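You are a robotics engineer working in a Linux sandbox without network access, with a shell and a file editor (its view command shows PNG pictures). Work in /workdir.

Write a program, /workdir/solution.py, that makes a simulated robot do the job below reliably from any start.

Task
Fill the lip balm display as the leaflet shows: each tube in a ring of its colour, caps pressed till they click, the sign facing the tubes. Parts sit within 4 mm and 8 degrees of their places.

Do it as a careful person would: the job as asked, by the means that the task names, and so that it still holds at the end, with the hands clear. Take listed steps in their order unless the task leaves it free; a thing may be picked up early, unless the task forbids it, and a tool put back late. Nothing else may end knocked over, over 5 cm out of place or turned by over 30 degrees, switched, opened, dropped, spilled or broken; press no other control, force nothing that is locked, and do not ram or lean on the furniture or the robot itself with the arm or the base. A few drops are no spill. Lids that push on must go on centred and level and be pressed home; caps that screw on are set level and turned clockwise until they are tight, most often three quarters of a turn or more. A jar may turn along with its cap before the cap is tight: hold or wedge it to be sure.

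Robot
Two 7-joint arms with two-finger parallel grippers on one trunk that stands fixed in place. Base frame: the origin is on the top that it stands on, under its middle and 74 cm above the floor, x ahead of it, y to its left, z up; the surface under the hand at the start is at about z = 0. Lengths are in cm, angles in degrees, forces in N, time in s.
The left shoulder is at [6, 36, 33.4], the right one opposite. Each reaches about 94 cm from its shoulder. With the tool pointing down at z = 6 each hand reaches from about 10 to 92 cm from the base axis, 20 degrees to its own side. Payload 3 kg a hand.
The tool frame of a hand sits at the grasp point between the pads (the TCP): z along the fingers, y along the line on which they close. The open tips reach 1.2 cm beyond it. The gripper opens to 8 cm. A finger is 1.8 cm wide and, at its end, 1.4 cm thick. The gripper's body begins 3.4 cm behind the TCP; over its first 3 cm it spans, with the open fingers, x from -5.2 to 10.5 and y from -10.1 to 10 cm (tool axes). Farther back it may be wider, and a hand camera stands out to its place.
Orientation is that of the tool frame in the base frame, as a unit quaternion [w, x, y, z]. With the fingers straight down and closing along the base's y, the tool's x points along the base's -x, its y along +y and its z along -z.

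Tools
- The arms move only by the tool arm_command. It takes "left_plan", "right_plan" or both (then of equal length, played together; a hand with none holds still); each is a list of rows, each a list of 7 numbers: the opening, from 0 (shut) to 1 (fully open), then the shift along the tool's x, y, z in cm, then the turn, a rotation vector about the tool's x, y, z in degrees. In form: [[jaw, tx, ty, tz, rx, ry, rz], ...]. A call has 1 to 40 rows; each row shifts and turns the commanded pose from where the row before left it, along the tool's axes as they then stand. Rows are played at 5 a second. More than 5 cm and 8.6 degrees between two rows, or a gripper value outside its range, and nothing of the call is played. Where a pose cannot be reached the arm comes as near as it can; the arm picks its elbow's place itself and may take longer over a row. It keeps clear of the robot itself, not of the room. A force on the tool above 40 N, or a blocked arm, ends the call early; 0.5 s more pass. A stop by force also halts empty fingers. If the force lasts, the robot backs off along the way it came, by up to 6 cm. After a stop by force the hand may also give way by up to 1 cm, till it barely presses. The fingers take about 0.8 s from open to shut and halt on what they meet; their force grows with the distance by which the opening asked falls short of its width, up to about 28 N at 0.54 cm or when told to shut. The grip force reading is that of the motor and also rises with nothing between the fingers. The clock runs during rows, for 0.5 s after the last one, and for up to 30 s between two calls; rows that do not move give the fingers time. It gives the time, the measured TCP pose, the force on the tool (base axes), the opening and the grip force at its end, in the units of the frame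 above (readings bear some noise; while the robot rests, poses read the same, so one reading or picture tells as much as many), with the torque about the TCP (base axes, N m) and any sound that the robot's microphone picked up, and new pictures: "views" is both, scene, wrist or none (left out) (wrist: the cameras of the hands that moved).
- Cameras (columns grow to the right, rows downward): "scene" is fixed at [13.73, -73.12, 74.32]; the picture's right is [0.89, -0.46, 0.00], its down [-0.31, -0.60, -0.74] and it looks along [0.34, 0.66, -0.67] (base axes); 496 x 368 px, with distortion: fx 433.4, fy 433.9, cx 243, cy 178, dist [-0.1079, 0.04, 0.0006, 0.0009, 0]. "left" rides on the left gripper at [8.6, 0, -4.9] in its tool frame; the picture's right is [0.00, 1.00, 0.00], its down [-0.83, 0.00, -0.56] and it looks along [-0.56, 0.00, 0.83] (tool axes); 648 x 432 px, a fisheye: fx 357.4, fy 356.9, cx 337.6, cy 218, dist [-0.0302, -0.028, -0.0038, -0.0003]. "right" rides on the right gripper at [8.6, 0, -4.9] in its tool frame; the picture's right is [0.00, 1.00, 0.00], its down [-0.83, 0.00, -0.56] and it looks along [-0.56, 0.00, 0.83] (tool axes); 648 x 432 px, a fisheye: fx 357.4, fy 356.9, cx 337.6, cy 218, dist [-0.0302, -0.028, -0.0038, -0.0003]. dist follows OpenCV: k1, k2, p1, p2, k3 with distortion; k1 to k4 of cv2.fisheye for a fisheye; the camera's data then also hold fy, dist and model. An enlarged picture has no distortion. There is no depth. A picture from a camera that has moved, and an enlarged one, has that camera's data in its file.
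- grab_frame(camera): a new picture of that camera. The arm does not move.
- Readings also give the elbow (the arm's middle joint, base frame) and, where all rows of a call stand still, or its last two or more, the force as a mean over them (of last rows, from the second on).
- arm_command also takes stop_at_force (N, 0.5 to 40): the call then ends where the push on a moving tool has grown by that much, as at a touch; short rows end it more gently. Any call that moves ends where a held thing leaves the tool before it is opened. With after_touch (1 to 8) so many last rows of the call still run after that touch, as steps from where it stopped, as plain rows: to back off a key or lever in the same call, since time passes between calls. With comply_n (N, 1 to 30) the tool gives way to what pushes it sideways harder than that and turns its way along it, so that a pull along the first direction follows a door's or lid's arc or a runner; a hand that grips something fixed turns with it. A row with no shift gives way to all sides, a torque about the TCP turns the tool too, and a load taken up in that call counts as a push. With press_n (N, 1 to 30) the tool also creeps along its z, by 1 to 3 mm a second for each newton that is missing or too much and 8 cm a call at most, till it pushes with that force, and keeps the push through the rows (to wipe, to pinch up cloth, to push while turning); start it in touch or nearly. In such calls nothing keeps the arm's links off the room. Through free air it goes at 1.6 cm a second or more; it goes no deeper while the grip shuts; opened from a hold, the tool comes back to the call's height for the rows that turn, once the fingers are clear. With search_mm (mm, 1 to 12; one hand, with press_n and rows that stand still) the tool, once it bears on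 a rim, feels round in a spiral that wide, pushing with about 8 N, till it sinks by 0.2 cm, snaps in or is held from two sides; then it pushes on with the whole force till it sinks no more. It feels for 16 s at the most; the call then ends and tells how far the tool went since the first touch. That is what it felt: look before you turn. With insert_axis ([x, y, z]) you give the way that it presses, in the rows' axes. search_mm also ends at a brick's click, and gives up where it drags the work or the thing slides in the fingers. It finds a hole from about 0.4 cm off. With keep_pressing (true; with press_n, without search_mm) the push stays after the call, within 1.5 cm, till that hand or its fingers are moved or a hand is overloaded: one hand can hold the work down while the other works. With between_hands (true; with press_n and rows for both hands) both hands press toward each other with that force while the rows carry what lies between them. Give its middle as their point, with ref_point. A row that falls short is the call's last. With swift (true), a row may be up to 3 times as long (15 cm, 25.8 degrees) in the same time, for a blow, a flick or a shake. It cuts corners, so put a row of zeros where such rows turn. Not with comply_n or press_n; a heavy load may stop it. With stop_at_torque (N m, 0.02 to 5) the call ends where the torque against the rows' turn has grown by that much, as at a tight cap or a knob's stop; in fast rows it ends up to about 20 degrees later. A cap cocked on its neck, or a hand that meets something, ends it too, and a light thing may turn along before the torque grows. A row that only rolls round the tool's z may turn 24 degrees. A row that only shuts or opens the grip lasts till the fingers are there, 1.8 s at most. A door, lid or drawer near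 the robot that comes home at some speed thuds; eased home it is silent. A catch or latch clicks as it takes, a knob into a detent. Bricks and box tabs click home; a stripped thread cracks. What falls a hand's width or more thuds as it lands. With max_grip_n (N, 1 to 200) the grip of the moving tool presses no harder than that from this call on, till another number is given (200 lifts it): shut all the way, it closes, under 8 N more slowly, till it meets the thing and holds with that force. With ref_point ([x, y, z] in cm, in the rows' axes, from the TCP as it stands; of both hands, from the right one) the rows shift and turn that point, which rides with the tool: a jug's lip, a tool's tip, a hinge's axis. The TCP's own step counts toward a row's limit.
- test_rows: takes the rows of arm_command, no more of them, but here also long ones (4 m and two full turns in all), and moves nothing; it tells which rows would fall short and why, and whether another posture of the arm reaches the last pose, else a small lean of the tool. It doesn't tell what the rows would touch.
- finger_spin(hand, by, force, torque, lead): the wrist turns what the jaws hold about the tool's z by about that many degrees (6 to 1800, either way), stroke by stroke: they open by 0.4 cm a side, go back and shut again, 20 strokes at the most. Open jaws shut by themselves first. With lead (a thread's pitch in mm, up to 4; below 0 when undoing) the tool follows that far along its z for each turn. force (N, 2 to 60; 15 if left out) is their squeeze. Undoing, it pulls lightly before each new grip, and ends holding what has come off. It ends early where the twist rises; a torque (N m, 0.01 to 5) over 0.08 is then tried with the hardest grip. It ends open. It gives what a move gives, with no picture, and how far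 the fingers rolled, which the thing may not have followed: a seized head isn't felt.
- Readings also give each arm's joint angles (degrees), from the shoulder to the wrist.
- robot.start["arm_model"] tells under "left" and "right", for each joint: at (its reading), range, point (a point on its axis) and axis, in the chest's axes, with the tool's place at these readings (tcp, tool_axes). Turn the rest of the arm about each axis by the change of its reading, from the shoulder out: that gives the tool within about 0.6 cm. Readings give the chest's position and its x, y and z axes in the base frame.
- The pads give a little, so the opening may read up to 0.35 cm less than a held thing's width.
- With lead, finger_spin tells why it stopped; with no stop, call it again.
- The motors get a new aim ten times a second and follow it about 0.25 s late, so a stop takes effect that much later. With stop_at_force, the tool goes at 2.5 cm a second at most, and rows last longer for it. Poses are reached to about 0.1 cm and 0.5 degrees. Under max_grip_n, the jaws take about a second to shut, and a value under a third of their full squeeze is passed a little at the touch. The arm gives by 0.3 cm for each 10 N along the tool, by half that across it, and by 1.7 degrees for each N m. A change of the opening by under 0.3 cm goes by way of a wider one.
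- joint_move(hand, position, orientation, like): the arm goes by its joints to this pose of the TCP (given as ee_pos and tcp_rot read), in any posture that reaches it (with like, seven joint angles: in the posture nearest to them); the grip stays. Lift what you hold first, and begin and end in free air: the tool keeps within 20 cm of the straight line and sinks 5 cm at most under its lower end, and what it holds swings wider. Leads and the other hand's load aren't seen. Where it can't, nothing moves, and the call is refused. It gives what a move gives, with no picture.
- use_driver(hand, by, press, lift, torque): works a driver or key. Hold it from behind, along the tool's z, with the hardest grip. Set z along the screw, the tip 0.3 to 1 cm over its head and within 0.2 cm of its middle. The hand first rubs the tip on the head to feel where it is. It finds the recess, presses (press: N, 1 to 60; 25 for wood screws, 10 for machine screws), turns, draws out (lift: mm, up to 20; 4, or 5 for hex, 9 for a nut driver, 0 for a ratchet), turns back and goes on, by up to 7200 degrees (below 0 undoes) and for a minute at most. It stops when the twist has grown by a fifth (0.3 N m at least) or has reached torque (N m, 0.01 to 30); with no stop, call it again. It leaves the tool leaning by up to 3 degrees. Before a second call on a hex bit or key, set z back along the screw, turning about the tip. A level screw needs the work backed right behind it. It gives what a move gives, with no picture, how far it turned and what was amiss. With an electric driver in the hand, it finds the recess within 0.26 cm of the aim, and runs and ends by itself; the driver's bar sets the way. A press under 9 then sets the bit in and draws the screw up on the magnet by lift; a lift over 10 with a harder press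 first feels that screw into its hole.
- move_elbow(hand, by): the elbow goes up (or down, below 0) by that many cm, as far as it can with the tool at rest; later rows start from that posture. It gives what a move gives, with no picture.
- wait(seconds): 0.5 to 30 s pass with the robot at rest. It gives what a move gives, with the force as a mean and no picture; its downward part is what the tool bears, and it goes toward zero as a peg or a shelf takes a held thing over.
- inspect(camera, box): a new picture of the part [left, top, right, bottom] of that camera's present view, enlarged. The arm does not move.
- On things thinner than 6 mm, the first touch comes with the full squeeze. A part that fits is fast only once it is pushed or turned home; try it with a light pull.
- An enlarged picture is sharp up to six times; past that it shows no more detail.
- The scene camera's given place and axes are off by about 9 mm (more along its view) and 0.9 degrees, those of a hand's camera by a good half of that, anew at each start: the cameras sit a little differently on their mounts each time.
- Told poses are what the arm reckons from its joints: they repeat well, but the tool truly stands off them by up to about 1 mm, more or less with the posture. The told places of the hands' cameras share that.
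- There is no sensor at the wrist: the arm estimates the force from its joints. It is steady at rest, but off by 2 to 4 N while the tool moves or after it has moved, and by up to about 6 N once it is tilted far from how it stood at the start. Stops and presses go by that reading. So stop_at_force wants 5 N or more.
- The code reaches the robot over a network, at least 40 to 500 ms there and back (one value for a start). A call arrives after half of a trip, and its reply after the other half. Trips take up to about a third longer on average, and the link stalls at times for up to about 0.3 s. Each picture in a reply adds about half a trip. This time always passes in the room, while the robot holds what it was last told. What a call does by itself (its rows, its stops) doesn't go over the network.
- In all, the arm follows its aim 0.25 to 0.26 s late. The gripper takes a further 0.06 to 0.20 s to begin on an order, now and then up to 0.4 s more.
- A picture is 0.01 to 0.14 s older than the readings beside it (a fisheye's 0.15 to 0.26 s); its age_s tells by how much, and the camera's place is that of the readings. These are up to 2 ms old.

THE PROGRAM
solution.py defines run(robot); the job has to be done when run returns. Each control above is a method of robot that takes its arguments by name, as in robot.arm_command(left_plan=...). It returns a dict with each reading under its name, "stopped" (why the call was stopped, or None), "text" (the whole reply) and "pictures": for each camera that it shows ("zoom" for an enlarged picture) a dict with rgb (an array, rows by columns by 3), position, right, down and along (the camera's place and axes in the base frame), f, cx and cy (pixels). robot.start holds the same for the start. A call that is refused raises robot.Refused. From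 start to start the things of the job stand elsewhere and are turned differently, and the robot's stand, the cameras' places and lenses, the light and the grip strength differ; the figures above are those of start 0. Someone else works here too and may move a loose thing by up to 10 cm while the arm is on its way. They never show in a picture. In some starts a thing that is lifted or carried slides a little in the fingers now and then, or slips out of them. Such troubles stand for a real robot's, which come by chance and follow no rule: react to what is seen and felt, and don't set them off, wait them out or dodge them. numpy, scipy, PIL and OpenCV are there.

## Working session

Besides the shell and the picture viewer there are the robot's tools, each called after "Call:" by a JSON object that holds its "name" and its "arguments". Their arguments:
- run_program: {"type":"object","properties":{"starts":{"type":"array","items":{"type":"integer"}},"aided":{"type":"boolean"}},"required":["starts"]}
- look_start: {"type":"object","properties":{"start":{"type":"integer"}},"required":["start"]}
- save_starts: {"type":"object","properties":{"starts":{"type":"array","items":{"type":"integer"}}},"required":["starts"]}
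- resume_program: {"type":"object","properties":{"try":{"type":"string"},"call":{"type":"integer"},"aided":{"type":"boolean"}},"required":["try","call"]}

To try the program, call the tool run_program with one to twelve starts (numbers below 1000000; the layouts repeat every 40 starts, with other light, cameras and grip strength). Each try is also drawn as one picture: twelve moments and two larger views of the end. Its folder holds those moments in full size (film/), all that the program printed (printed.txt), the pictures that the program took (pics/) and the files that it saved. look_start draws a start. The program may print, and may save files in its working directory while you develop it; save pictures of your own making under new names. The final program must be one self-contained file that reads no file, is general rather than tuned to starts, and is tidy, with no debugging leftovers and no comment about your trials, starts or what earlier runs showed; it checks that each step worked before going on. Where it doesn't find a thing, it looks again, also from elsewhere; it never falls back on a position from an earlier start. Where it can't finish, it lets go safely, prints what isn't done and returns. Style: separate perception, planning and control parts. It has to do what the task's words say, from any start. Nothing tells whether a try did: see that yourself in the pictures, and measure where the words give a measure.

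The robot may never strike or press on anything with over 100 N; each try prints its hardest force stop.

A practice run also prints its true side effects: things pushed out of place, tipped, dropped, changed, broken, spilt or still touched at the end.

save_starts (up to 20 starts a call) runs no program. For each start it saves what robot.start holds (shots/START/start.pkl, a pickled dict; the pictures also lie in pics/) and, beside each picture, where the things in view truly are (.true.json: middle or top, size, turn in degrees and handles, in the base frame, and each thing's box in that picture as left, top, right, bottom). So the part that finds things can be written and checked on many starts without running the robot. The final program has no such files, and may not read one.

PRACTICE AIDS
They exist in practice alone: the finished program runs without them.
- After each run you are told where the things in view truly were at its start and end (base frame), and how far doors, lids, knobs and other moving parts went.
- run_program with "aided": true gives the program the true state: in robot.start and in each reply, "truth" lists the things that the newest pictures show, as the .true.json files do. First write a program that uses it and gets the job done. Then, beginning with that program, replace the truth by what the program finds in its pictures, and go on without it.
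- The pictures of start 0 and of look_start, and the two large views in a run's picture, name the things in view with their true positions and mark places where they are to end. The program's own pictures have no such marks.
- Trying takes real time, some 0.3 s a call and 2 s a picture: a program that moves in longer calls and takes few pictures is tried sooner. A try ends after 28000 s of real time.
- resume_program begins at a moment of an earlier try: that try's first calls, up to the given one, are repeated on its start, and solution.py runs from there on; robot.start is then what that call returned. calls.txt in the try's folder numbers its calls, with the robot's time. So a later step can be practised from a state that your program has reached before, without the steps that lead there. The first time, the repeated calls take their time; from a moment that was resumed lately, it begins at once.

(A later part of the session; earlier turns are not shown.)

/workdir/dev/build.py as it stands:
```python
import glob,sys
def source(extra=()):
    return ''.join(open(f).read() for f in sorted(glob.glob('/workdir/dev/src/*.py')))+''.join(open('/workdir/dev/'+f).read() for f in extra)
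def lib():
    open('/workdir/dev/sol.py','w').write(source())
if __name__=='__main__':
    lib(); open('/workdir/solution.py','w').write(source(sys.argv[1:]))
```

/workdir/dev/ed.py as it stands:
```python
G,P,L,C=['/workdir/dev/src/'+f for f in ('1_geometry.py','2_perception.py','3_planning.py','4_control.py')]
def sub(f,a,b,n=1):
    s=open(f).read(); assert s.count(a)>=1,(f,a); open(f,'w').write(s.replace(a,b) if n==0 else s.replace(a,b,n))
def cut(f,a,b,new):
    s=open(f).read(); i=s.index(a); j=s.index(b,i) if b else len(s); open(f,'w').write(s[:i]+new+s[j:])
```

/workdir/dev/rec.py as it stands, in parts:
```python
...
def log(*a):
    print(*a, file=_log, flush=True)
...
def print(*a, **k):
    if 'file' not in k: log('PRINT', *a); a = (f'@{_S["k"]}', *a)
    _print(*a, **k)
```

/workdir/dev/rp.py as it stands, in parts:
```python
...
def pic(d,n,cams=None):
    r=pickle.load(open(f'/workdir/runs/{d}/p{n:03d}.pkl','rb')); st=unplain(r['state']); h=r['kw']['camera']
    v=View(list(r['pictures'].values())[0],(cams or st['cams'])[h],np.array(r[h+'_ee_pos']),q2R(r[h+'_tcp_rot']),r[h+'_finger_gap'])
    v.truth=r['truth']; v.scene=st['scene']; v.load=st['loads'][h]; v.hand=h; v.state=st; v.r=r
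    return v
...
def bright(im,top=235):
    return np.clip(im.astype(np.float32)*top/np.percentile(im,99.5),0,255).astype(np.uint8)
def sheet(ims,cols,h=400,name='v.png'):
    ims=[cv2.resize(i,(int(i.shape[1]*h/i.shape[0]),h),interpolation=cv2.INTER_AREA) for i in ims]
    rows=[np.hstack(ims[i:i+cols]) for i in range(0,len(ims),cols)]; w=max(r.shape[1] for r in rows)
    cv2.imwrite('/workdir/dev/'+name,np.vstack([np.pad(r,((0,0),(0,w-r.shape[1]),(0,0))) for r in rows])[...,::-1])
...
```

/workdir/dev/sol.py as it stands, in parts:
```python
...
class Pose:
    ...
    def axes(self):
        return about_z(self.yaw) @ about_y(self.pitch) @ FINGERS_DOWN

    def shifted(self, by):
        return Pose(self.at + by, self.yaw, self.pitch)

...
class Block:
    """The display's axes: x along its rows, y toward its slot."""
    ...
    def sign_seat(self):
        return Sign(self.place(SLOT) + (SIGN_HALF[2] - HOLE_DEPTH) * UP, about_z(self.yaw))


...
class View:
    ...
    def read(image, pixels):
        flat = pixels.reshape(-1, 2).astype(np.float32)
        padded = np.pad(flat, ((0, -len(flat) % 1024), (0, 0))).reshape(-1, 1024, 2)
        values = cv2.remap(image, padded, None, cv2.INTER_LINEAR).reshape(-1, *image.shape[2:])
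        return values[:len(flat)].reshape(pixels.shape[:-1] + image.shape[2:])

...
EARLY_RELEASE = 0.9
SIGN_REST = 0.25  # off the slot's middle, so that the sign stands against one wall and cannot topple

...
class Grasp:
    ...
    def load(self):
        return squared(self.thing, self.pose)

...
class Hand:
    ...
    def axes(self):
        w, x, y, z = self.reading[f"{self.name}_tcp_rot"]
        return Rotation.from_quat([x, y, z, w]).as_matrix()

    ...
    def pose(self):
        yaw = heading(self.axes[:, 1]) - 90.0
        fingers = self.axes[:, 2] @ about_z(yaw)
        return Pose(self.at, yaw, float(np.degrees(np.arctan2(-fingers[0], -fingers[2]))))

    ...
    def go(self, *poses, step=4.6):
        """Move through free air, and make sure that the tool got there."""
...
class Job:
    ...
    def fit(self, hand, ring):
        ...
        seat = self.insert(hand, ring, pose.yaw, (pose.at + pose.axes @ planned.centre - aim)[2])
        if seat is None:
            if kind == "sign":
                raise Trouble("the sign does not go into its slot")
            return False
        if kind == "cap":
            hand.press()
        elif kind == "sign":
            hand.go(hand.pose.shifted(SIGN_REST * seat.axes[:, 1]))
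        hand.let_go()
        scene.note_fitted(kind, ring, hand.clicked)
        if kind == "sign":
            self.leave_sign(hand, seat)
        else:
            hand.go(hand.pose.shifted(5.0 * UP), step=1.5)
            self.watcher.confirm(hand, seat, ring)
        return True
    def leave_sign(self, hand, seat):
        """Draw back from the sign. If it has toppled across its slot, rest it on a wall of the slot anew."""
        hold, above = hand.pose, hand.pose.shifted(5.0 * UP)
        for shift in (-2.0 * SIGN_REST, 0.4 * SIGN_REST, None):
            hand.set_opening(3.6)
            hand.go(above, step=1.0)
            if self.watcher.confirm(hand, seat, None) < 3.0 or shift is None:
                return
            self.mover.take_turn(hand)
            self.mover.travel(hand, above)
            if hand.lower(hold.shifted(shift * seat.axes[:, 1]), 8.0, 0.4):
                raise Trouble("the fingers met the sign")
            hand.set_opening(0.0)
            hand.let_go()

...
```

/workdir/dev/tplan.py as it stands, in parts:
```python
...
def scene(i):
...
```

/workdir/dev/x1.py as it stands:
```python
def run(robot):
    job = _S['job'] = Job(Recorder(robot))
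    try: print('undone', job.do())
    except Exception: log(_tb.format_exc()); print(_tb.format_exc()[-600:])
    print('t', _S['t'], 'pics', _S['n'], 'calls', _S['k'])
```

```bash
cd /workdir/dev; ./lg 023_start241 340 358 230 all | sed 's/ q \[[^]]*\]//' | cut -c1-200; echo; ./lg 023_start266 440 465 230 all | sed 's/ q \[[^]]*\]//' | cut -c1-200
```

```text
  #340 p085 [196, 132, 480, 416]
    measure_load [0.33 0.06 0.92] 30.0 d [-0.02  0.01  0.03] 0.3 sup 0.90 err [0.03 0.08 0.14] yaw 174.0 tilt 1 own 0.6
    measure_block [26.06 -8.77  0.1 ] -17.38 d [-0.03  0.06  0.01] sup 0.90 err [-0.04  0.03  0.1 ] yaw -18.0 tilt 0
  #341 t578 arm l 3  [29.21, -14.35, 7.69] F [-3.1, 3.0, -0.8] g 1.49
  #342 t580 arm l 3  [29.23, -14.3, 7.19] F [-1.5, 1.0, -1.7] g 1.49
  #343 t583 arm l 12 {'stop_at_force': 9.0} [29.22, -14.38, 5.31] F [-2.3, 2.2, 0.8] g 1.49 stopped in row 12 (left hand): the force on the tool changed by as much as was asked; the commanded pos
  #344 t584 arm l 2  [29.22, -14.38, 5.3] F [-1.9, 1.5, 0.0] g 2.2
  #345 t586 arm l 6  [29.24, -14.36, 10.31] F [-1.0, 0.2, -1.3] g 2.2
confirm @345
  #346 p086 [201, 52, 475, 326]
    measure_part green tube [ 29.19 -14.26   4.33] d [-0.01 -0.1   0.04] sup 0.94 err [-0.01  0.04  0.13] yaw 174.0 tilt 0
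    measure_part green tube [ 29.19 -14.23   4.64] d [-0.01 -0.08 -0.11] sup 0.66 err [-0.01  0.07  0.44] yaw 174.0 tilt 0
    height_in_seat green tube 0.04
attempt @346 cap 4
pick @347 left white cap [37.   24.43  1.55] pose [37.   24.43  2.2 ] 320 0.0 gap 3.2 cost 1.8
  #348 t589 arm l 4  [29.2, -14.42, 19.31] F [-2.0, 0.2, -1.2] g 3.29
  #349 t596 arm l 33  [38.95, 22.87, 19.39] F [-0.1, 1.8, -0.7] g 3.29
  #350 t598 arm l 6  [38.83, 22.81, 14.1] F [-0.7, 1.2, -1.4] g 3.29
  #351 p087 
    measure_part white cap [37.02 24.46  1.56] d [0.02 0.03 0.01] sup 0.66 err [-0.08  0.06 -0.04] yaw -41.0 tilt 0
    measure_part white cap [37.04 24.46  1.56] d [-0.31  0.03  0.01] sup 0.72 err [-0.06  0.06 -0.04] yaw -41.0 tilt 0
    measure_part white cap [37.03 24.46  1.56] d [-0.14 -0.27  0.01] sup 0.72 err [-0.07  0.06 -0.04] yaw -41.0 tilt 0
    measure_part white cap [37.02 24.46  1.56] d [ 0.2  -0.27  0.01] sup 0.66 err [-0.08  0.06 -0.04] yaw -41.0 tilt 0
    measure_part white cap [37.02 24.46  1.56] d [0.37 0.03 0.01] sup 0.68 err [-0.08  0.06 -0.04] yaw -41.0 tilt 0
    measure_part white cap [37.02 24.45  1.56] d [0.19 0.33 0.01] sup 0.65 err [-0.08  0.05 -0.04] yaw -41.0 tilt 0
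    measure_part white cap [37.03 24.45  1.56] d [-0.15  0.33  0.01] sup 0.65 err [-0.07  0.05 -0.04] yaw -41.0 tilt 0
    find_parts w(41.0,30.5)0.96 w(37.1,24.2)0.96
  #352 t600 arm l 5  [37.07, 24.46, 7.65] F [-1.3, 0.3, -0.9] g 3.29
  #353 t602 arm l 5  [37.06, 24.52, 4.55] F [-0.1, 1.4, 0.5] g 3.29
  #354 p088 [257, 223, 413, 379]
    measure_part white cap [37.19 24.42  1.59] d [ 0.15 -0.04  0.03] sup 0.80 err [ 0.09  0.02 -0.01] yaw -41.0 tilt 0
    closed_end 0.03
  #355 t604 arm l 3  [37.17, 24.33, 4.37] F [-0.3, 0.5, -0.8] g 3.29
  #356 t606 arm l 7 {'stop_at_force': 8.0} [37.21, 24.48, 2.31] F [1.2, 2.5, -0.4] g 3.28 stopped in row 7 (left hand): the force on the tool changed by as much as was asked; the commanded pose now
PRINT the hand met something beside the white cap
  #357 t608 arm l 6  [37.14, 24.47, 6.29] F [0.1, 1.0, -0.3] g 3.29
look_everywhere @357
  #358 t609 arm l 3  [37.14, 24.52, 7.82] F [0.1, 0.5, -3.0] g 7.99

  #441 t854 arm l 5  [46.5, 17.4, 18.38] F [-1.2, 2.4, 0.7] g 2.47
  #442 t856 arm l 9  [49.21, 16.16, 18.34] F [-0.1, 0.2, 1.5] g 2.47
  #443 t858 arm l 5  [49.23, 16.27, 14.06] F [1.0, -0.1, 1.1] g 2.47
  #444 p107 [282, 162, 390, 270]
  #446 t860 arm l 3  [49.19, 16.2, 16.55] F [-1.9, -0.4, 2.1] g 2.47
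  #447 t867 arm l 28  [48.61, 17.4, 16.49] F [0.3, 1.8, 0.0] g 2.47
  #448 t869 arm l 6  [48.5, 17.33, 10.55] F [-0.4, 2.8, 1.7] g 2.47
  #449 p108 [275, 154, 399, 278]
  #451 t871 arm l 4  [48.44, 17.3, 16.52] F [-0.9, 0.1, -0.4] g 2.47
  #452 t877 arm l 23  [49.25, 18.4, 16.55] F [-0.5, 0.2, 0.1] g 2.47
  #453 t878 arm l 4  [49.17, 18.45, 14.11] F [-0.9, 0.7, 0.5] g 2.47
  #454 p109 [284, 161, 392, 269]
    measure_part white cap [46.15 17.29  1.55] d [-0.1  -0.03  0.  ] sup 0.67 err [-0.05  0.09 -0.05] yaw 149.0 tilt 0
    measure_part white cap [46.74 17.16  1.55] d [ 0.14 -0.17 -0.  ] sup 0.25 err [ 0.54 -0.04 -0.05] yaw 149.0 tilt 0
    measure_part white cap [46.15 17.29  1.55] d [-0.27 -0.34  0.  ] sup 0.67 err [-0.05  0.09 -0.05] yaw 149.0 tilt 0
    measure_part white cap [46.15 17.29  1.55] d [ 0.07 -0.33 -0.  ] sup 0.67 err [-0.05  0.09 -0.05] yaw 149.0 tilt 0
    measure_part white cap [46.14 17.29  1.55] d [ 0.24 -0.03 -0.  ] sup 0.67 err [-0.06  0.09 -0.05] yaw 149.0 tilt 0
    measure_part white cap [46.15 17.29  1.55] d [0.07 0.27 0.  ] sup 0.67 err [-0.05  0.09 -0.05] yaw 149.0 tilt 0
    measure_part white cap [46.16 17.29  1.56] d [-0.27  0.27  0.01] sup 0.67 err [-0.04  0.09 -0.04] yaw 149.0 tilt 0
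    measure_part white cap [46.28 17.28  1.55] d [ 0.03 -0.04  0.  ] sup 0.60 err [ 0.08  0.08 -0.05] yaw 149.0 tilt 0
    measure_part white cap [46.29 17.28  1.55] d [-0.31 -0.04 -0.  ] sup 0.60 err [ 0.09  0.08 -0.05] yaw 149.0 tilt 0
    measure_part white cap [46.28 17.29  1.55] d [-0.14 -0.34 -0.  ] sup 0.55 err [ 0.08  0.09 -0.05] yaw 149.0 tilt 0
    measure_part white cap [46.28 17.29  1.55] d [ 0.21 -0.34  0.  ] sup 0.55 err [ 0.08  0.09 -0.05] yaw 149.0 tilt 0
    measure_part white cap [45.95 17.32  1.55] d [ 0.05 -0.01  0.  ] sup 0.20 err [-0.25  0.12 -0.05] yaw 149.0 tilt 0
    measure_part white cap [46.28 17.27  1.55] d [0.21 0.25 0.  ] sup 0.55 err [ 0.08  0.07 -0.05] yaw 149.0 tilt 0
    measure_part white cap [46.28 17.27  1.55] d [-0.14  0.25 -0.  ] sup 0.55 err [ 0.08  0.07 -0.05] yaw 149.0 tilt 0
    measure_part white cap [46.15 17.24  1.56] d [-0.1  -0.08  0.01] sup 0.73 err [-0.05  0.04 -0.04] yaw 149.0 tilt 0
    measure_part white cap [46.74 17.43  1.55] d [ 0.14  0.11 -0.  ] sup 0.27 err [ 0.54  0.23 -0.05] yaw 149.0 tilt 0
    measure_part white cap [46.16 17.24  1.56] d [-0.27 -0.38  0.01] sup 0.73 err [-0.04  0.04 -0.04] yaw 149.0 tilt 0
    measure_part white cap [46.15 17.24  1.55] d [ 0.08 -0.39  0.  ] sup 0.73 err [-0.05  0.04 -0.05] yaw 149.0 tilt 0
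    measure_part white cap [46.15 17.24  1.55] d [ 0.25 -0.08 -0.  ] sup 0.73 err [-0.05  0.04 -0.05] yaw 149.0 tilt 0
    measure_part white cap [46.15 17.24  1.55] d [0.07 0.22 0.  ] sup 0.73 err [-0.05  0.04 -0.05] yaw 149.0 tilt 0
    measure_part white cap [46.16 17.24  1.56] d [-0.27  0.22  0.01] sup 0.73 err [-0.04  0.04 -0.04] yaw 149.0 tilt 0
    closed_end 0.03
    closed_end 0.04
    closed_end 0.03
PRINT the cap's top was in doubt
  #455 t882 arm l 6  [49.29, 18.4, 18.12] F [-1.6, 1.8, -0.2] g 2.47
attempt @455 cap 6
pick @456 left white cap [46.25 17.32  1.55] pose [46.4  17.35  3.06] 190 -30.0 gap 2.4 cost 6.3
  #457 t887 arm l 6  [46.4, 17.41, 15.01] F [-1.0, 1.4, 1.2] g 2.47
  #458 p110 
    measure_part white cap [46.17 17.34  1.56] d [-0.08  0.02  0.01] sup 0.57 err [-0.03  0.14 -0.04] yaw 149.0 tilt 0
    measure_part white cap [46.87 17.44  1.54] d [ 0.27  0.11 -0.01] sup 0.35 err [ 0.67  0.24 -0.06] yaw 149.0 tilt 0
    measure_part white cap [46.18 17.35  1.57] d [-0.25 -0.28  0.02] sup 0.56 err [-0.02  0.15 -0.03] yaw 149.0 tilt 0
    measure_part white cap [46.17 17.35  1.56] d [ 0.09 -0.28  0.01] sup 0.56 err [-0.03  0.15 -0.04] yaw 149.0 tilt 0
    measure_part white cap [46.16 17.34  1.55] d [0.26 0.02 0.  ] sup 0.57 err [-0.04  0.14 -0.05] yaw 149.0 tilt 0
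    measure_part white cap [46.17 17.34  1.56] d [0.09 0.31 0.01] sup 0.59 err [-0.03  0.14 -0.04] yaw 149.0 tilt 0
    measure_part white cap [46.18 17.31  1.57] d [-0.25  0.29  0.02] sup 0.67 err [-0.02  0.11 -0.03] yaw 149.0 tilt 0
    find_parts w(46.1,17.2)0.79
  #459 t890 arm l 5  [46.28, 17.37, 6.41] F [-1.9, 1.3, 3.1] g 2.47
  #460 t892 arm l 4  [46.35, 17.31, 4.89] F [-1.1, 2.3, 1.5] g 2.47
  #461 p111 [249, 179, 421, 351]
    measure_part white cap [46.09 17.26  1.64] d [-0.09 -0.05  0.07] sup 0.84 err [-0.11  0.06  0.04] yaw 149.0 tilt 0
  #462 t893 arm l 3  [46.23, 17.36, 4.58] F [-1.1, 3.5, 0.6] g 2.47
  #463 t895 arm l 5 {'stop_at_force': 8.0} [46.24, 17.26, 3.92] F [-0.6, 3.1, 2.6] g 2.47 stopped in row 4 (left hand): the force on the tool changed by as much as was asked; the commanded pose now
PRINT the hand met something beside the white cap
  #464 t897 arm l 6  [46.19, 17.28, 7.87] F [-1.3, 1.3, 0.8] g 2.47
look_everywhere @464
  #465 t899 arm l 4  [46.21, 17.29, 13.87] F [-0.9, 1.4, 1.3] g 8.01
```

```bash
cd /workdir/dev; export OMP_NUM_THREADS=1; cat > tsign2.py <<'E'
from rp import *
import os
for d in sorted(glob.glob('/workdir/runs/'+sys.argv[1])):
    L=open(d+'/log.txt').read().split('\n')
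    i=max(k for k,l in enumerate(L) if l.startswith('square_sign')); j=max(k for k,l in enumerate(L) if l.startswith('finish'))
    seat=None; out=[]
    for l in L[i:j]:
        m=re.match(r'\s+measure_block \[(.*?)\] (\S+)',l)
        if m: seat=Block(np.array(m.group(1).split(),float),float(m.group(2))).sign_seat(); e=re.search(r'err \[(.*?)\]',l); out.append('err%.2f'%(np.array(e.group(1).split(),float)@seat.axes[:,1]))
        m=re.match(r'\s+#(\d+) t\d+ arm . (\d+) (\{.*?\})? ?\[(.*?)\] F \[(.*?)\] g (\S+)',l)
        if m and seat is not None:
            at=np.array(eval(m.group(4))); F=np.array(eval(m.group(5)))
            if at[2]<13.5 and float(m.group(6))<2: out.append(f'y{(at-seat.centre)@seat.axes[:,1]:.2f}/F{F@seat.axes[:,1]:.0f},{F[2]:.0f}/g{float(m.group(6)):.1f}')
        m=re.match(r'\s+#\d+ p(\d+)',l)
        if m and seat is not None:
            r=pickle.load(open(f'{d}/p{m.group(1)}.pkl','rb')); s=[t for t in r['truth'] if 'sign' in t['name']][0]
            out.append(f"=> {(np.array(s['centre'])-seat.centre)@seat.axes[:,1]:.2f}t{s['tilt']}")
        m=re.match(r'\s+lean_in_slot (\S+)',l)
        if m: out.append('('+m.group(1)+')')
    print(os.path.basename(d)[-3:],*out)
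E
python tsign2.py '023_*'
```

```text
240 err0.01 y0.05/F-0,3/g0.3 y0.23/F-3,2/g0.3 y0.28/F-1,1/g1.0 => 0.19t1 (1.3)
241 err-0.03 y0.02/F0,9/g0.3 y0.12/F-2,9/g0.3 y0.11/F1,3/g1.0 => -0.35t3 (3.1) y-0.29/F2,3/g0.3 y-0.38/F-1,3/g1.0 => -0.22t1 (1.5)
242 err-0.16 y0.10/F2,4/g0.3 y0.23/F-0,4/g0.3 y0.22/F1,-0/g1.1 => -0.14t2 (1.8)
243 err-0.04 y-0.03/F-0,1/g0.3 y0.18/F-2,-0/g0.3 y0.23/F0,-0/g1.0 => 0.21t2 (1.7)
245 err-0.11 y0.01/F1,6/g0.3 y0.16/F-1,7/g0.4 y0.14/F-0,-1/g1.1 => 0.42t3 (3.3) y-0.22/F3,-0/g0.4 y-0.41/F1,-0/g1.1 => -0.12t2 (1.7)
246 err-0.10 y-0.08/F-0,1/g0.4 y0.14/F-2,0/g0.4 y0.17/F-1,-1/g1.1 => 0.30t2 (1.9)
247 err-0.01 y0.04/F1,6/g0.4 y0.19/F-2,7/g0.4 y0.18/F-0,0/g1.0 => 0.13t1 (1.7)
248 err0.00 y-0.07/F2,-0/g0.4 y0.13/F0,-1/g0.4 y0.13/F2,-1/g1.1 => -0.39t5 (4.3) y-0.28/F4,-1/g0.4 y-0.36/F3,-1/g1.1 => -0.19t2 (1.5)
266 err-0.00 y-0.00/F1,-2/g0.3 y0.18/F-2,-2/g0.4 y0.19/F-0,-2/g1.1 => 0.05t0 (0.1)
269 err-0.05 y-0.02/F-1,3/g0.4 y0.20/F-2,2/g0.4 y0.29/F-0,1/g1.1 => 0.22t1 (1.8)
```

```bash
cd /workdir/dev; export OMP_NUM_THREADS=1; cat > tmp1.py <<'E'
from ed import *
sub(L,'SIGN_REST = 0.25  # off','SIGN_REST = 0.35  # off')
sub(C,'hand.go(hand.pose.shifted(SIGN_REST * seat.axes[:, 1]))','hand.go(hand.pose.shifted(-SIGN_REST * seat.axes[:, 1]))')
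sub(C,'for shift in (-2.0 * SIGN_REST, 0.4 * SIGN_REST, None):','for shift in (2.0 * SIGN_REST, -0.3 * SIGN_REST, None):')
sub(C,'seat, None) < 3.0 or','seat, None) < 2.7 or')
from rp import *
ims=[bright(pic('023_start241',n).picture['rgb']) for n in (87,88)]+[bright(pic('023_start266',n).picture['rgb']) for n in (107,110,111)]
sheet(ims,3,400)
v=pic('023_start266',111); print(v.scene.sign.centre,v.scene.sign.yaw,[(t['name'],t['centre'],t['yaw'],t['tilt']) for t in v.truth if 'sign' in t['name']])
v=pic('023_start266',112); print([(t['name'],t['centre'],t['yaw'],t['tilt']) for t in v.truth if 'sign' in t['name'] or t['centre'][2]<2 and 'cap' in t['name']])
E
python tmp1.py; ./lg 023_start266 464 530 150 | grep -v "^ "
```

```text
[43.42 18.24  6.53] -91.31396217675311 [('lip balm sign', [43.5, 18.2, 6.5], -92.0, 0)]
[('lip balm sign', [43.5, 18.2, 6.5], -92.0, 0), ('lip balm cap', [46.2, 17.2, 1.6], 149.0, 0)]
look_everywhere @464
take_stock @491
attempt @502 cap 6
pick @504 right white cap [46.17 17.25  1.55] pose [46.67 17.34  3.06] 190 -30.0 gap 3.2 cost 9.7
put_down @513
look_closer @520
attempt @529 cap 6
```

View /workdir/dev/v.png

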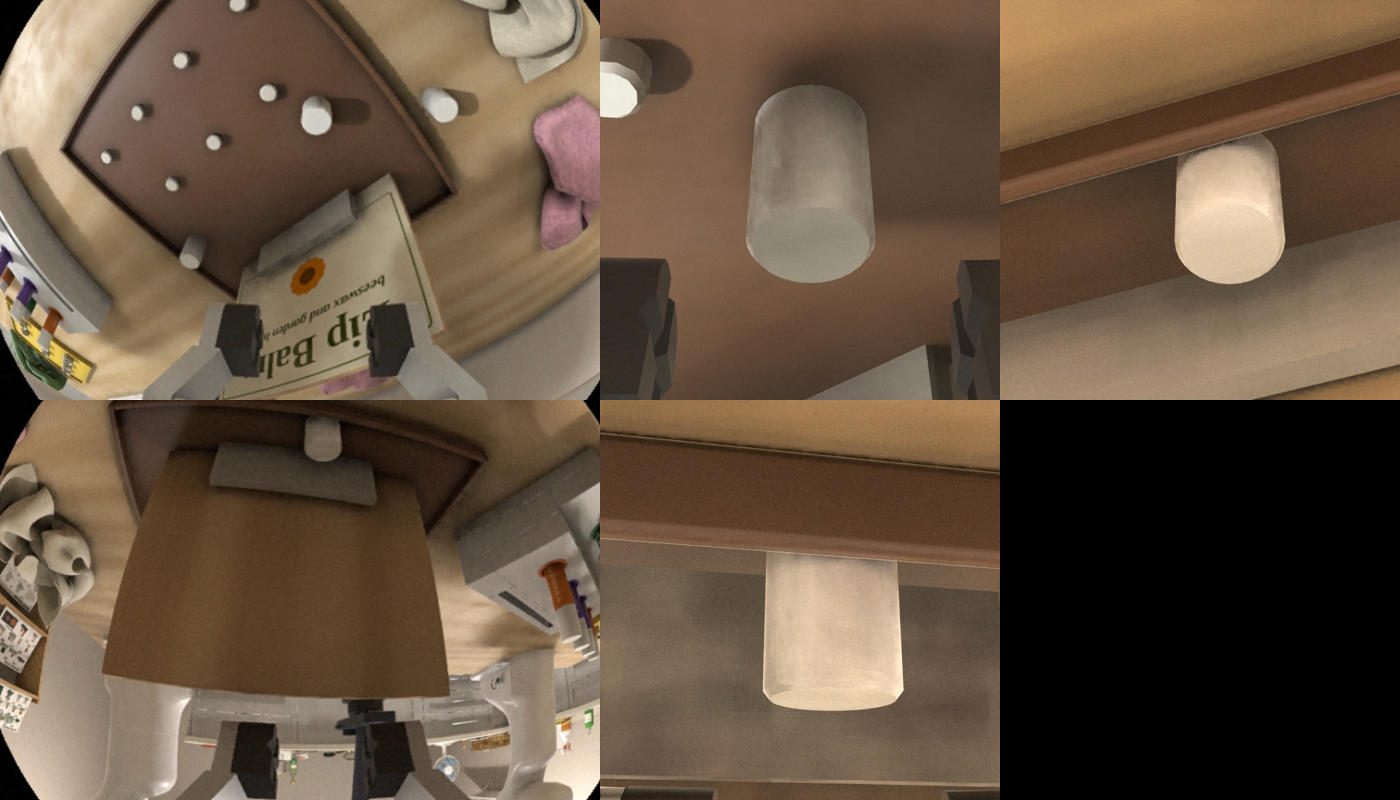

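```bash
cd /workdir/dev; ./lg 023_start245 508 521 330 all | grep -v measure_ | cut -c1-300; echo; ./lg 023_start245 536 548 330 all | grep -v measure_ | cut -c1-300; ./lg 023_start245 380 610 150 | grep -v "^ "
```

```text
  #508 t864 arm l 23  [46.23, 38.74, 18.05] F [1.2, -1.3, -0.5] g 3.29 q [18, -10, -23, 155, -7, 34, -159]
  #509 t865 arm l 3  [46.32, 38.69, 16.55] F [0.8, -1.9, -0.2] g 3.29 q [18, -7, -23, 155, -6, 32, -160]
  #510 p125 [204, 84, 470, 350]
    find_parts w(41.6,37.0)0.89
  #511 t867 arm l 3  [46.27, 38.71, 18.39] F [2.1, -0.9, -0.4] g 3.29 q [18, -10, -23, 155, -6, 35, -159]
  #512 t872 arm l 19  [41.66, 37.17, 18.43] F [0.2, -0.9, -1.2] g 3.29 q [47, -28, -44, 170, 80, -3, -110]
  #513 t875 arm l 12  [41.73, 37.12, 4.86] F [0.3, -1.0, -0.7] g 3.29 q [53, 18, -51, 159, 131, 37, -151]
  #514 p126 [249, 175, 425, 351]
    closed_end -0.0
check_ends @514
  #515 t877 arm l 5  [41.73, 37.14, 18.37] F [-0.2, -0.5, -0.5] g 3.29 q [65, -36, -62, 162, 104, -15, -139]
  #516 t879 arm l 7  [43.14, 40.96, 23.52] F [-1.3, -0.4, -0.6] g 3.29 q [70, -22, -76, 136, 164, -33, -205] left hand out of reach, approached as far as the arm can: row 3 (row 3: joint 5, 6 at its end (1 is at the shoulder); short by 3.1 cm and 7.0 degrees)
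PRINT the left arm fell short
  #517 t879 arm l 3  [43.14, 40.99, 23.7] F [-0.9, 0.2, -1.0] g 3.29 q [70, -22, -76, 136, 164, -33, -205] left hand out of reach, approached as far as the arm can: row 1 (row 1: joint 5, 6 at its end (1 is at the shoulder); short by 1.0 cm and 0.0 degrees)
  #518 t884 joi l 0 {'hand': 'left', 'position': [44.510129652179955, 46.87622613022427, 31.0], 'orientation': [0.0, 0.25670974726111173, 0.9664885439885649, 0.0], 'like': [-15.776099973595365, -23.454426037098333, 0.000115990209306385, 146.41128406899003, -0.008253079589602141, 57.028264188022035, 
attempt @518 cap 6
  #519 t890 arm l 13  [31.63, 66.53, 32.01] F [1.1, 0.0, 0.9] g 3.29 q [-41, -26, -8, 146, -4, 59, 4]
  #520 t891 arm r 3  [31.75, -66.63, 30.97] F [-0.8, 0.0, -1.0] g 2.25 q [-4, -33, -43, 146, -25, 62, 20]
  #521 t893 joi r 0 {'hand': 'right', 'position': [31.75, -66.63, 30.97], 'orientation': [0.0003833739726493139, 0.4230500208137352, 0.906106230458395, -0.0001789926629537546], 'like': [-50.02438224577403, -23.568579158389447, 0.0012306424393159663, 146.52183723702805, 0.004320996733876819, 57.03973

  #536 t926 arm r 3  [41.7, 37.06, 4.68] F [0.2, 1.8, 0.4] g 3.25 q [70, 69, -1, 55, -43, 50, 96]
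  #537 t928 arm r 6 {'stop_at_force': 8.0} [41.77, 37.07, 2.72] F [0.7, 1.2, -0.3] g 3.25 q [70, 72, -1, 52, -42, 51, 95]
  #538 t930 arm r 2  [41.78, 37.07, 2.74] F [0.9, 1.5, 0.2] g 1.59 q [70, 72, -1, 52, -42, 50, 96]
  #539 t932 arm r 6  [41.79, 37.11, 6.24] F [-0.1, 0.2, -2.0] g 1.59 q [70, 67, -1, 56, -42, 52, 95]
put_down @539
  #540 p130 [185, 134, 483, 432]
  #541 t934 arm r 6  [41.77, 37.11, 20.34] F [-0.3, 0.7, -1.1] g 1.59 q [70, 53, 0, 61, -39, 59, 89]
  #542 t938 arm r 16  [23.61, 1.57, 20.3] F [-2.0, -0.6, -0.6] g 1.59 q [-53, 34, 94, 162, -68, 4, 6] right hand out of reach, approached as far as the arm can: row 14 (row 14: the arm would meet the robot's body; short by 2.3 cm and 4.0 degrees)
  #543 t938 arm r 3  [23.63, 1.57, 20.31] F [-2.1, -0.5, -0.7] g 1.59 q [-53, 34, 94, 162, -68, 4, 6] right hand out of reach, approached as far as the arm can: row 1 (row 1: the arm would meet the robot's body; short by 2.3 cm and 4.0 degrees)
PRINT the right arm fell short
  #544 t940 arm r 4  [23.62, 1.59, 26.03] F [-1.0, -0.7, -2.1] g 1.59 q [-63, 48, 108, 163, -61, 21, 1]
attempt @544 cap 6
fit @544
  #546 t943 arm r 9  [39.94, -5.82, 16.0] F [-1.2, -1.1, -0.4] g 1.59 q [-60, 54, 77, 151, -64, 20, -25]
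  #547 p131 
  #548 p132 [187, 134, 485, 432]
PRINT the white cap is no longer as it was seen
attempt @390 cap 5
check_ends @390
pick @405 right white cap [54.08 15.43  0.82] pose [53.72 15.54  1.7 ] 170 35.0 gap 3.7 cost 3.0
put_down @416
look_closer @423
attempt @432 cap 5
check_ends @432
pick @444 left white cap [21.7   0.07  0.82] pose [22.04 -0.08  1.7 ] -25 35.0 gap 3.2 cost 0.8
put_down @454
look_closer @461
attempt @474 cap 5
pick @475 left white cap [21.93 -0.75  1.05] pose [21.93 -0.75  1.7 ] 250 0.0 gap 3.2 cost 0.5
fit @483
confirm @497
attempt @498 cap 6
pick @499 left white cap [41.71 37.04  1.55] pose [41.56 37.12  3.05] 330 -35.0 gap 3.2 cost 6.4
check_ends @514
PRINT the left arm fell short
attempt @518 cap 6
pick @522 right white cap [41.71 37.04  1.55] pose [41.54 37.04  2.75] 0 -35.0 gap 3.2 cost 7.6
put_down @539
PRINT the right arm fell short
attempt @544 cap 6
fit @544
confirm @557
attempt @558 sign None
pick @562 left sign [43.83 30.66  6.43] pose [43.83 30.66 10.23] -95 0.0 gap 2.0 cost 0.8
fit @571
square_sign @575
leave_sign @585
confirm @587
confirm @594
finish @595
take_stock @595
PRINT undone []
PRINT t 1063.0 pics 144 calls 610
```

```bash
cd /workdir/dev; python build.py rec.py x1.py
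```

```text
(no output)
```

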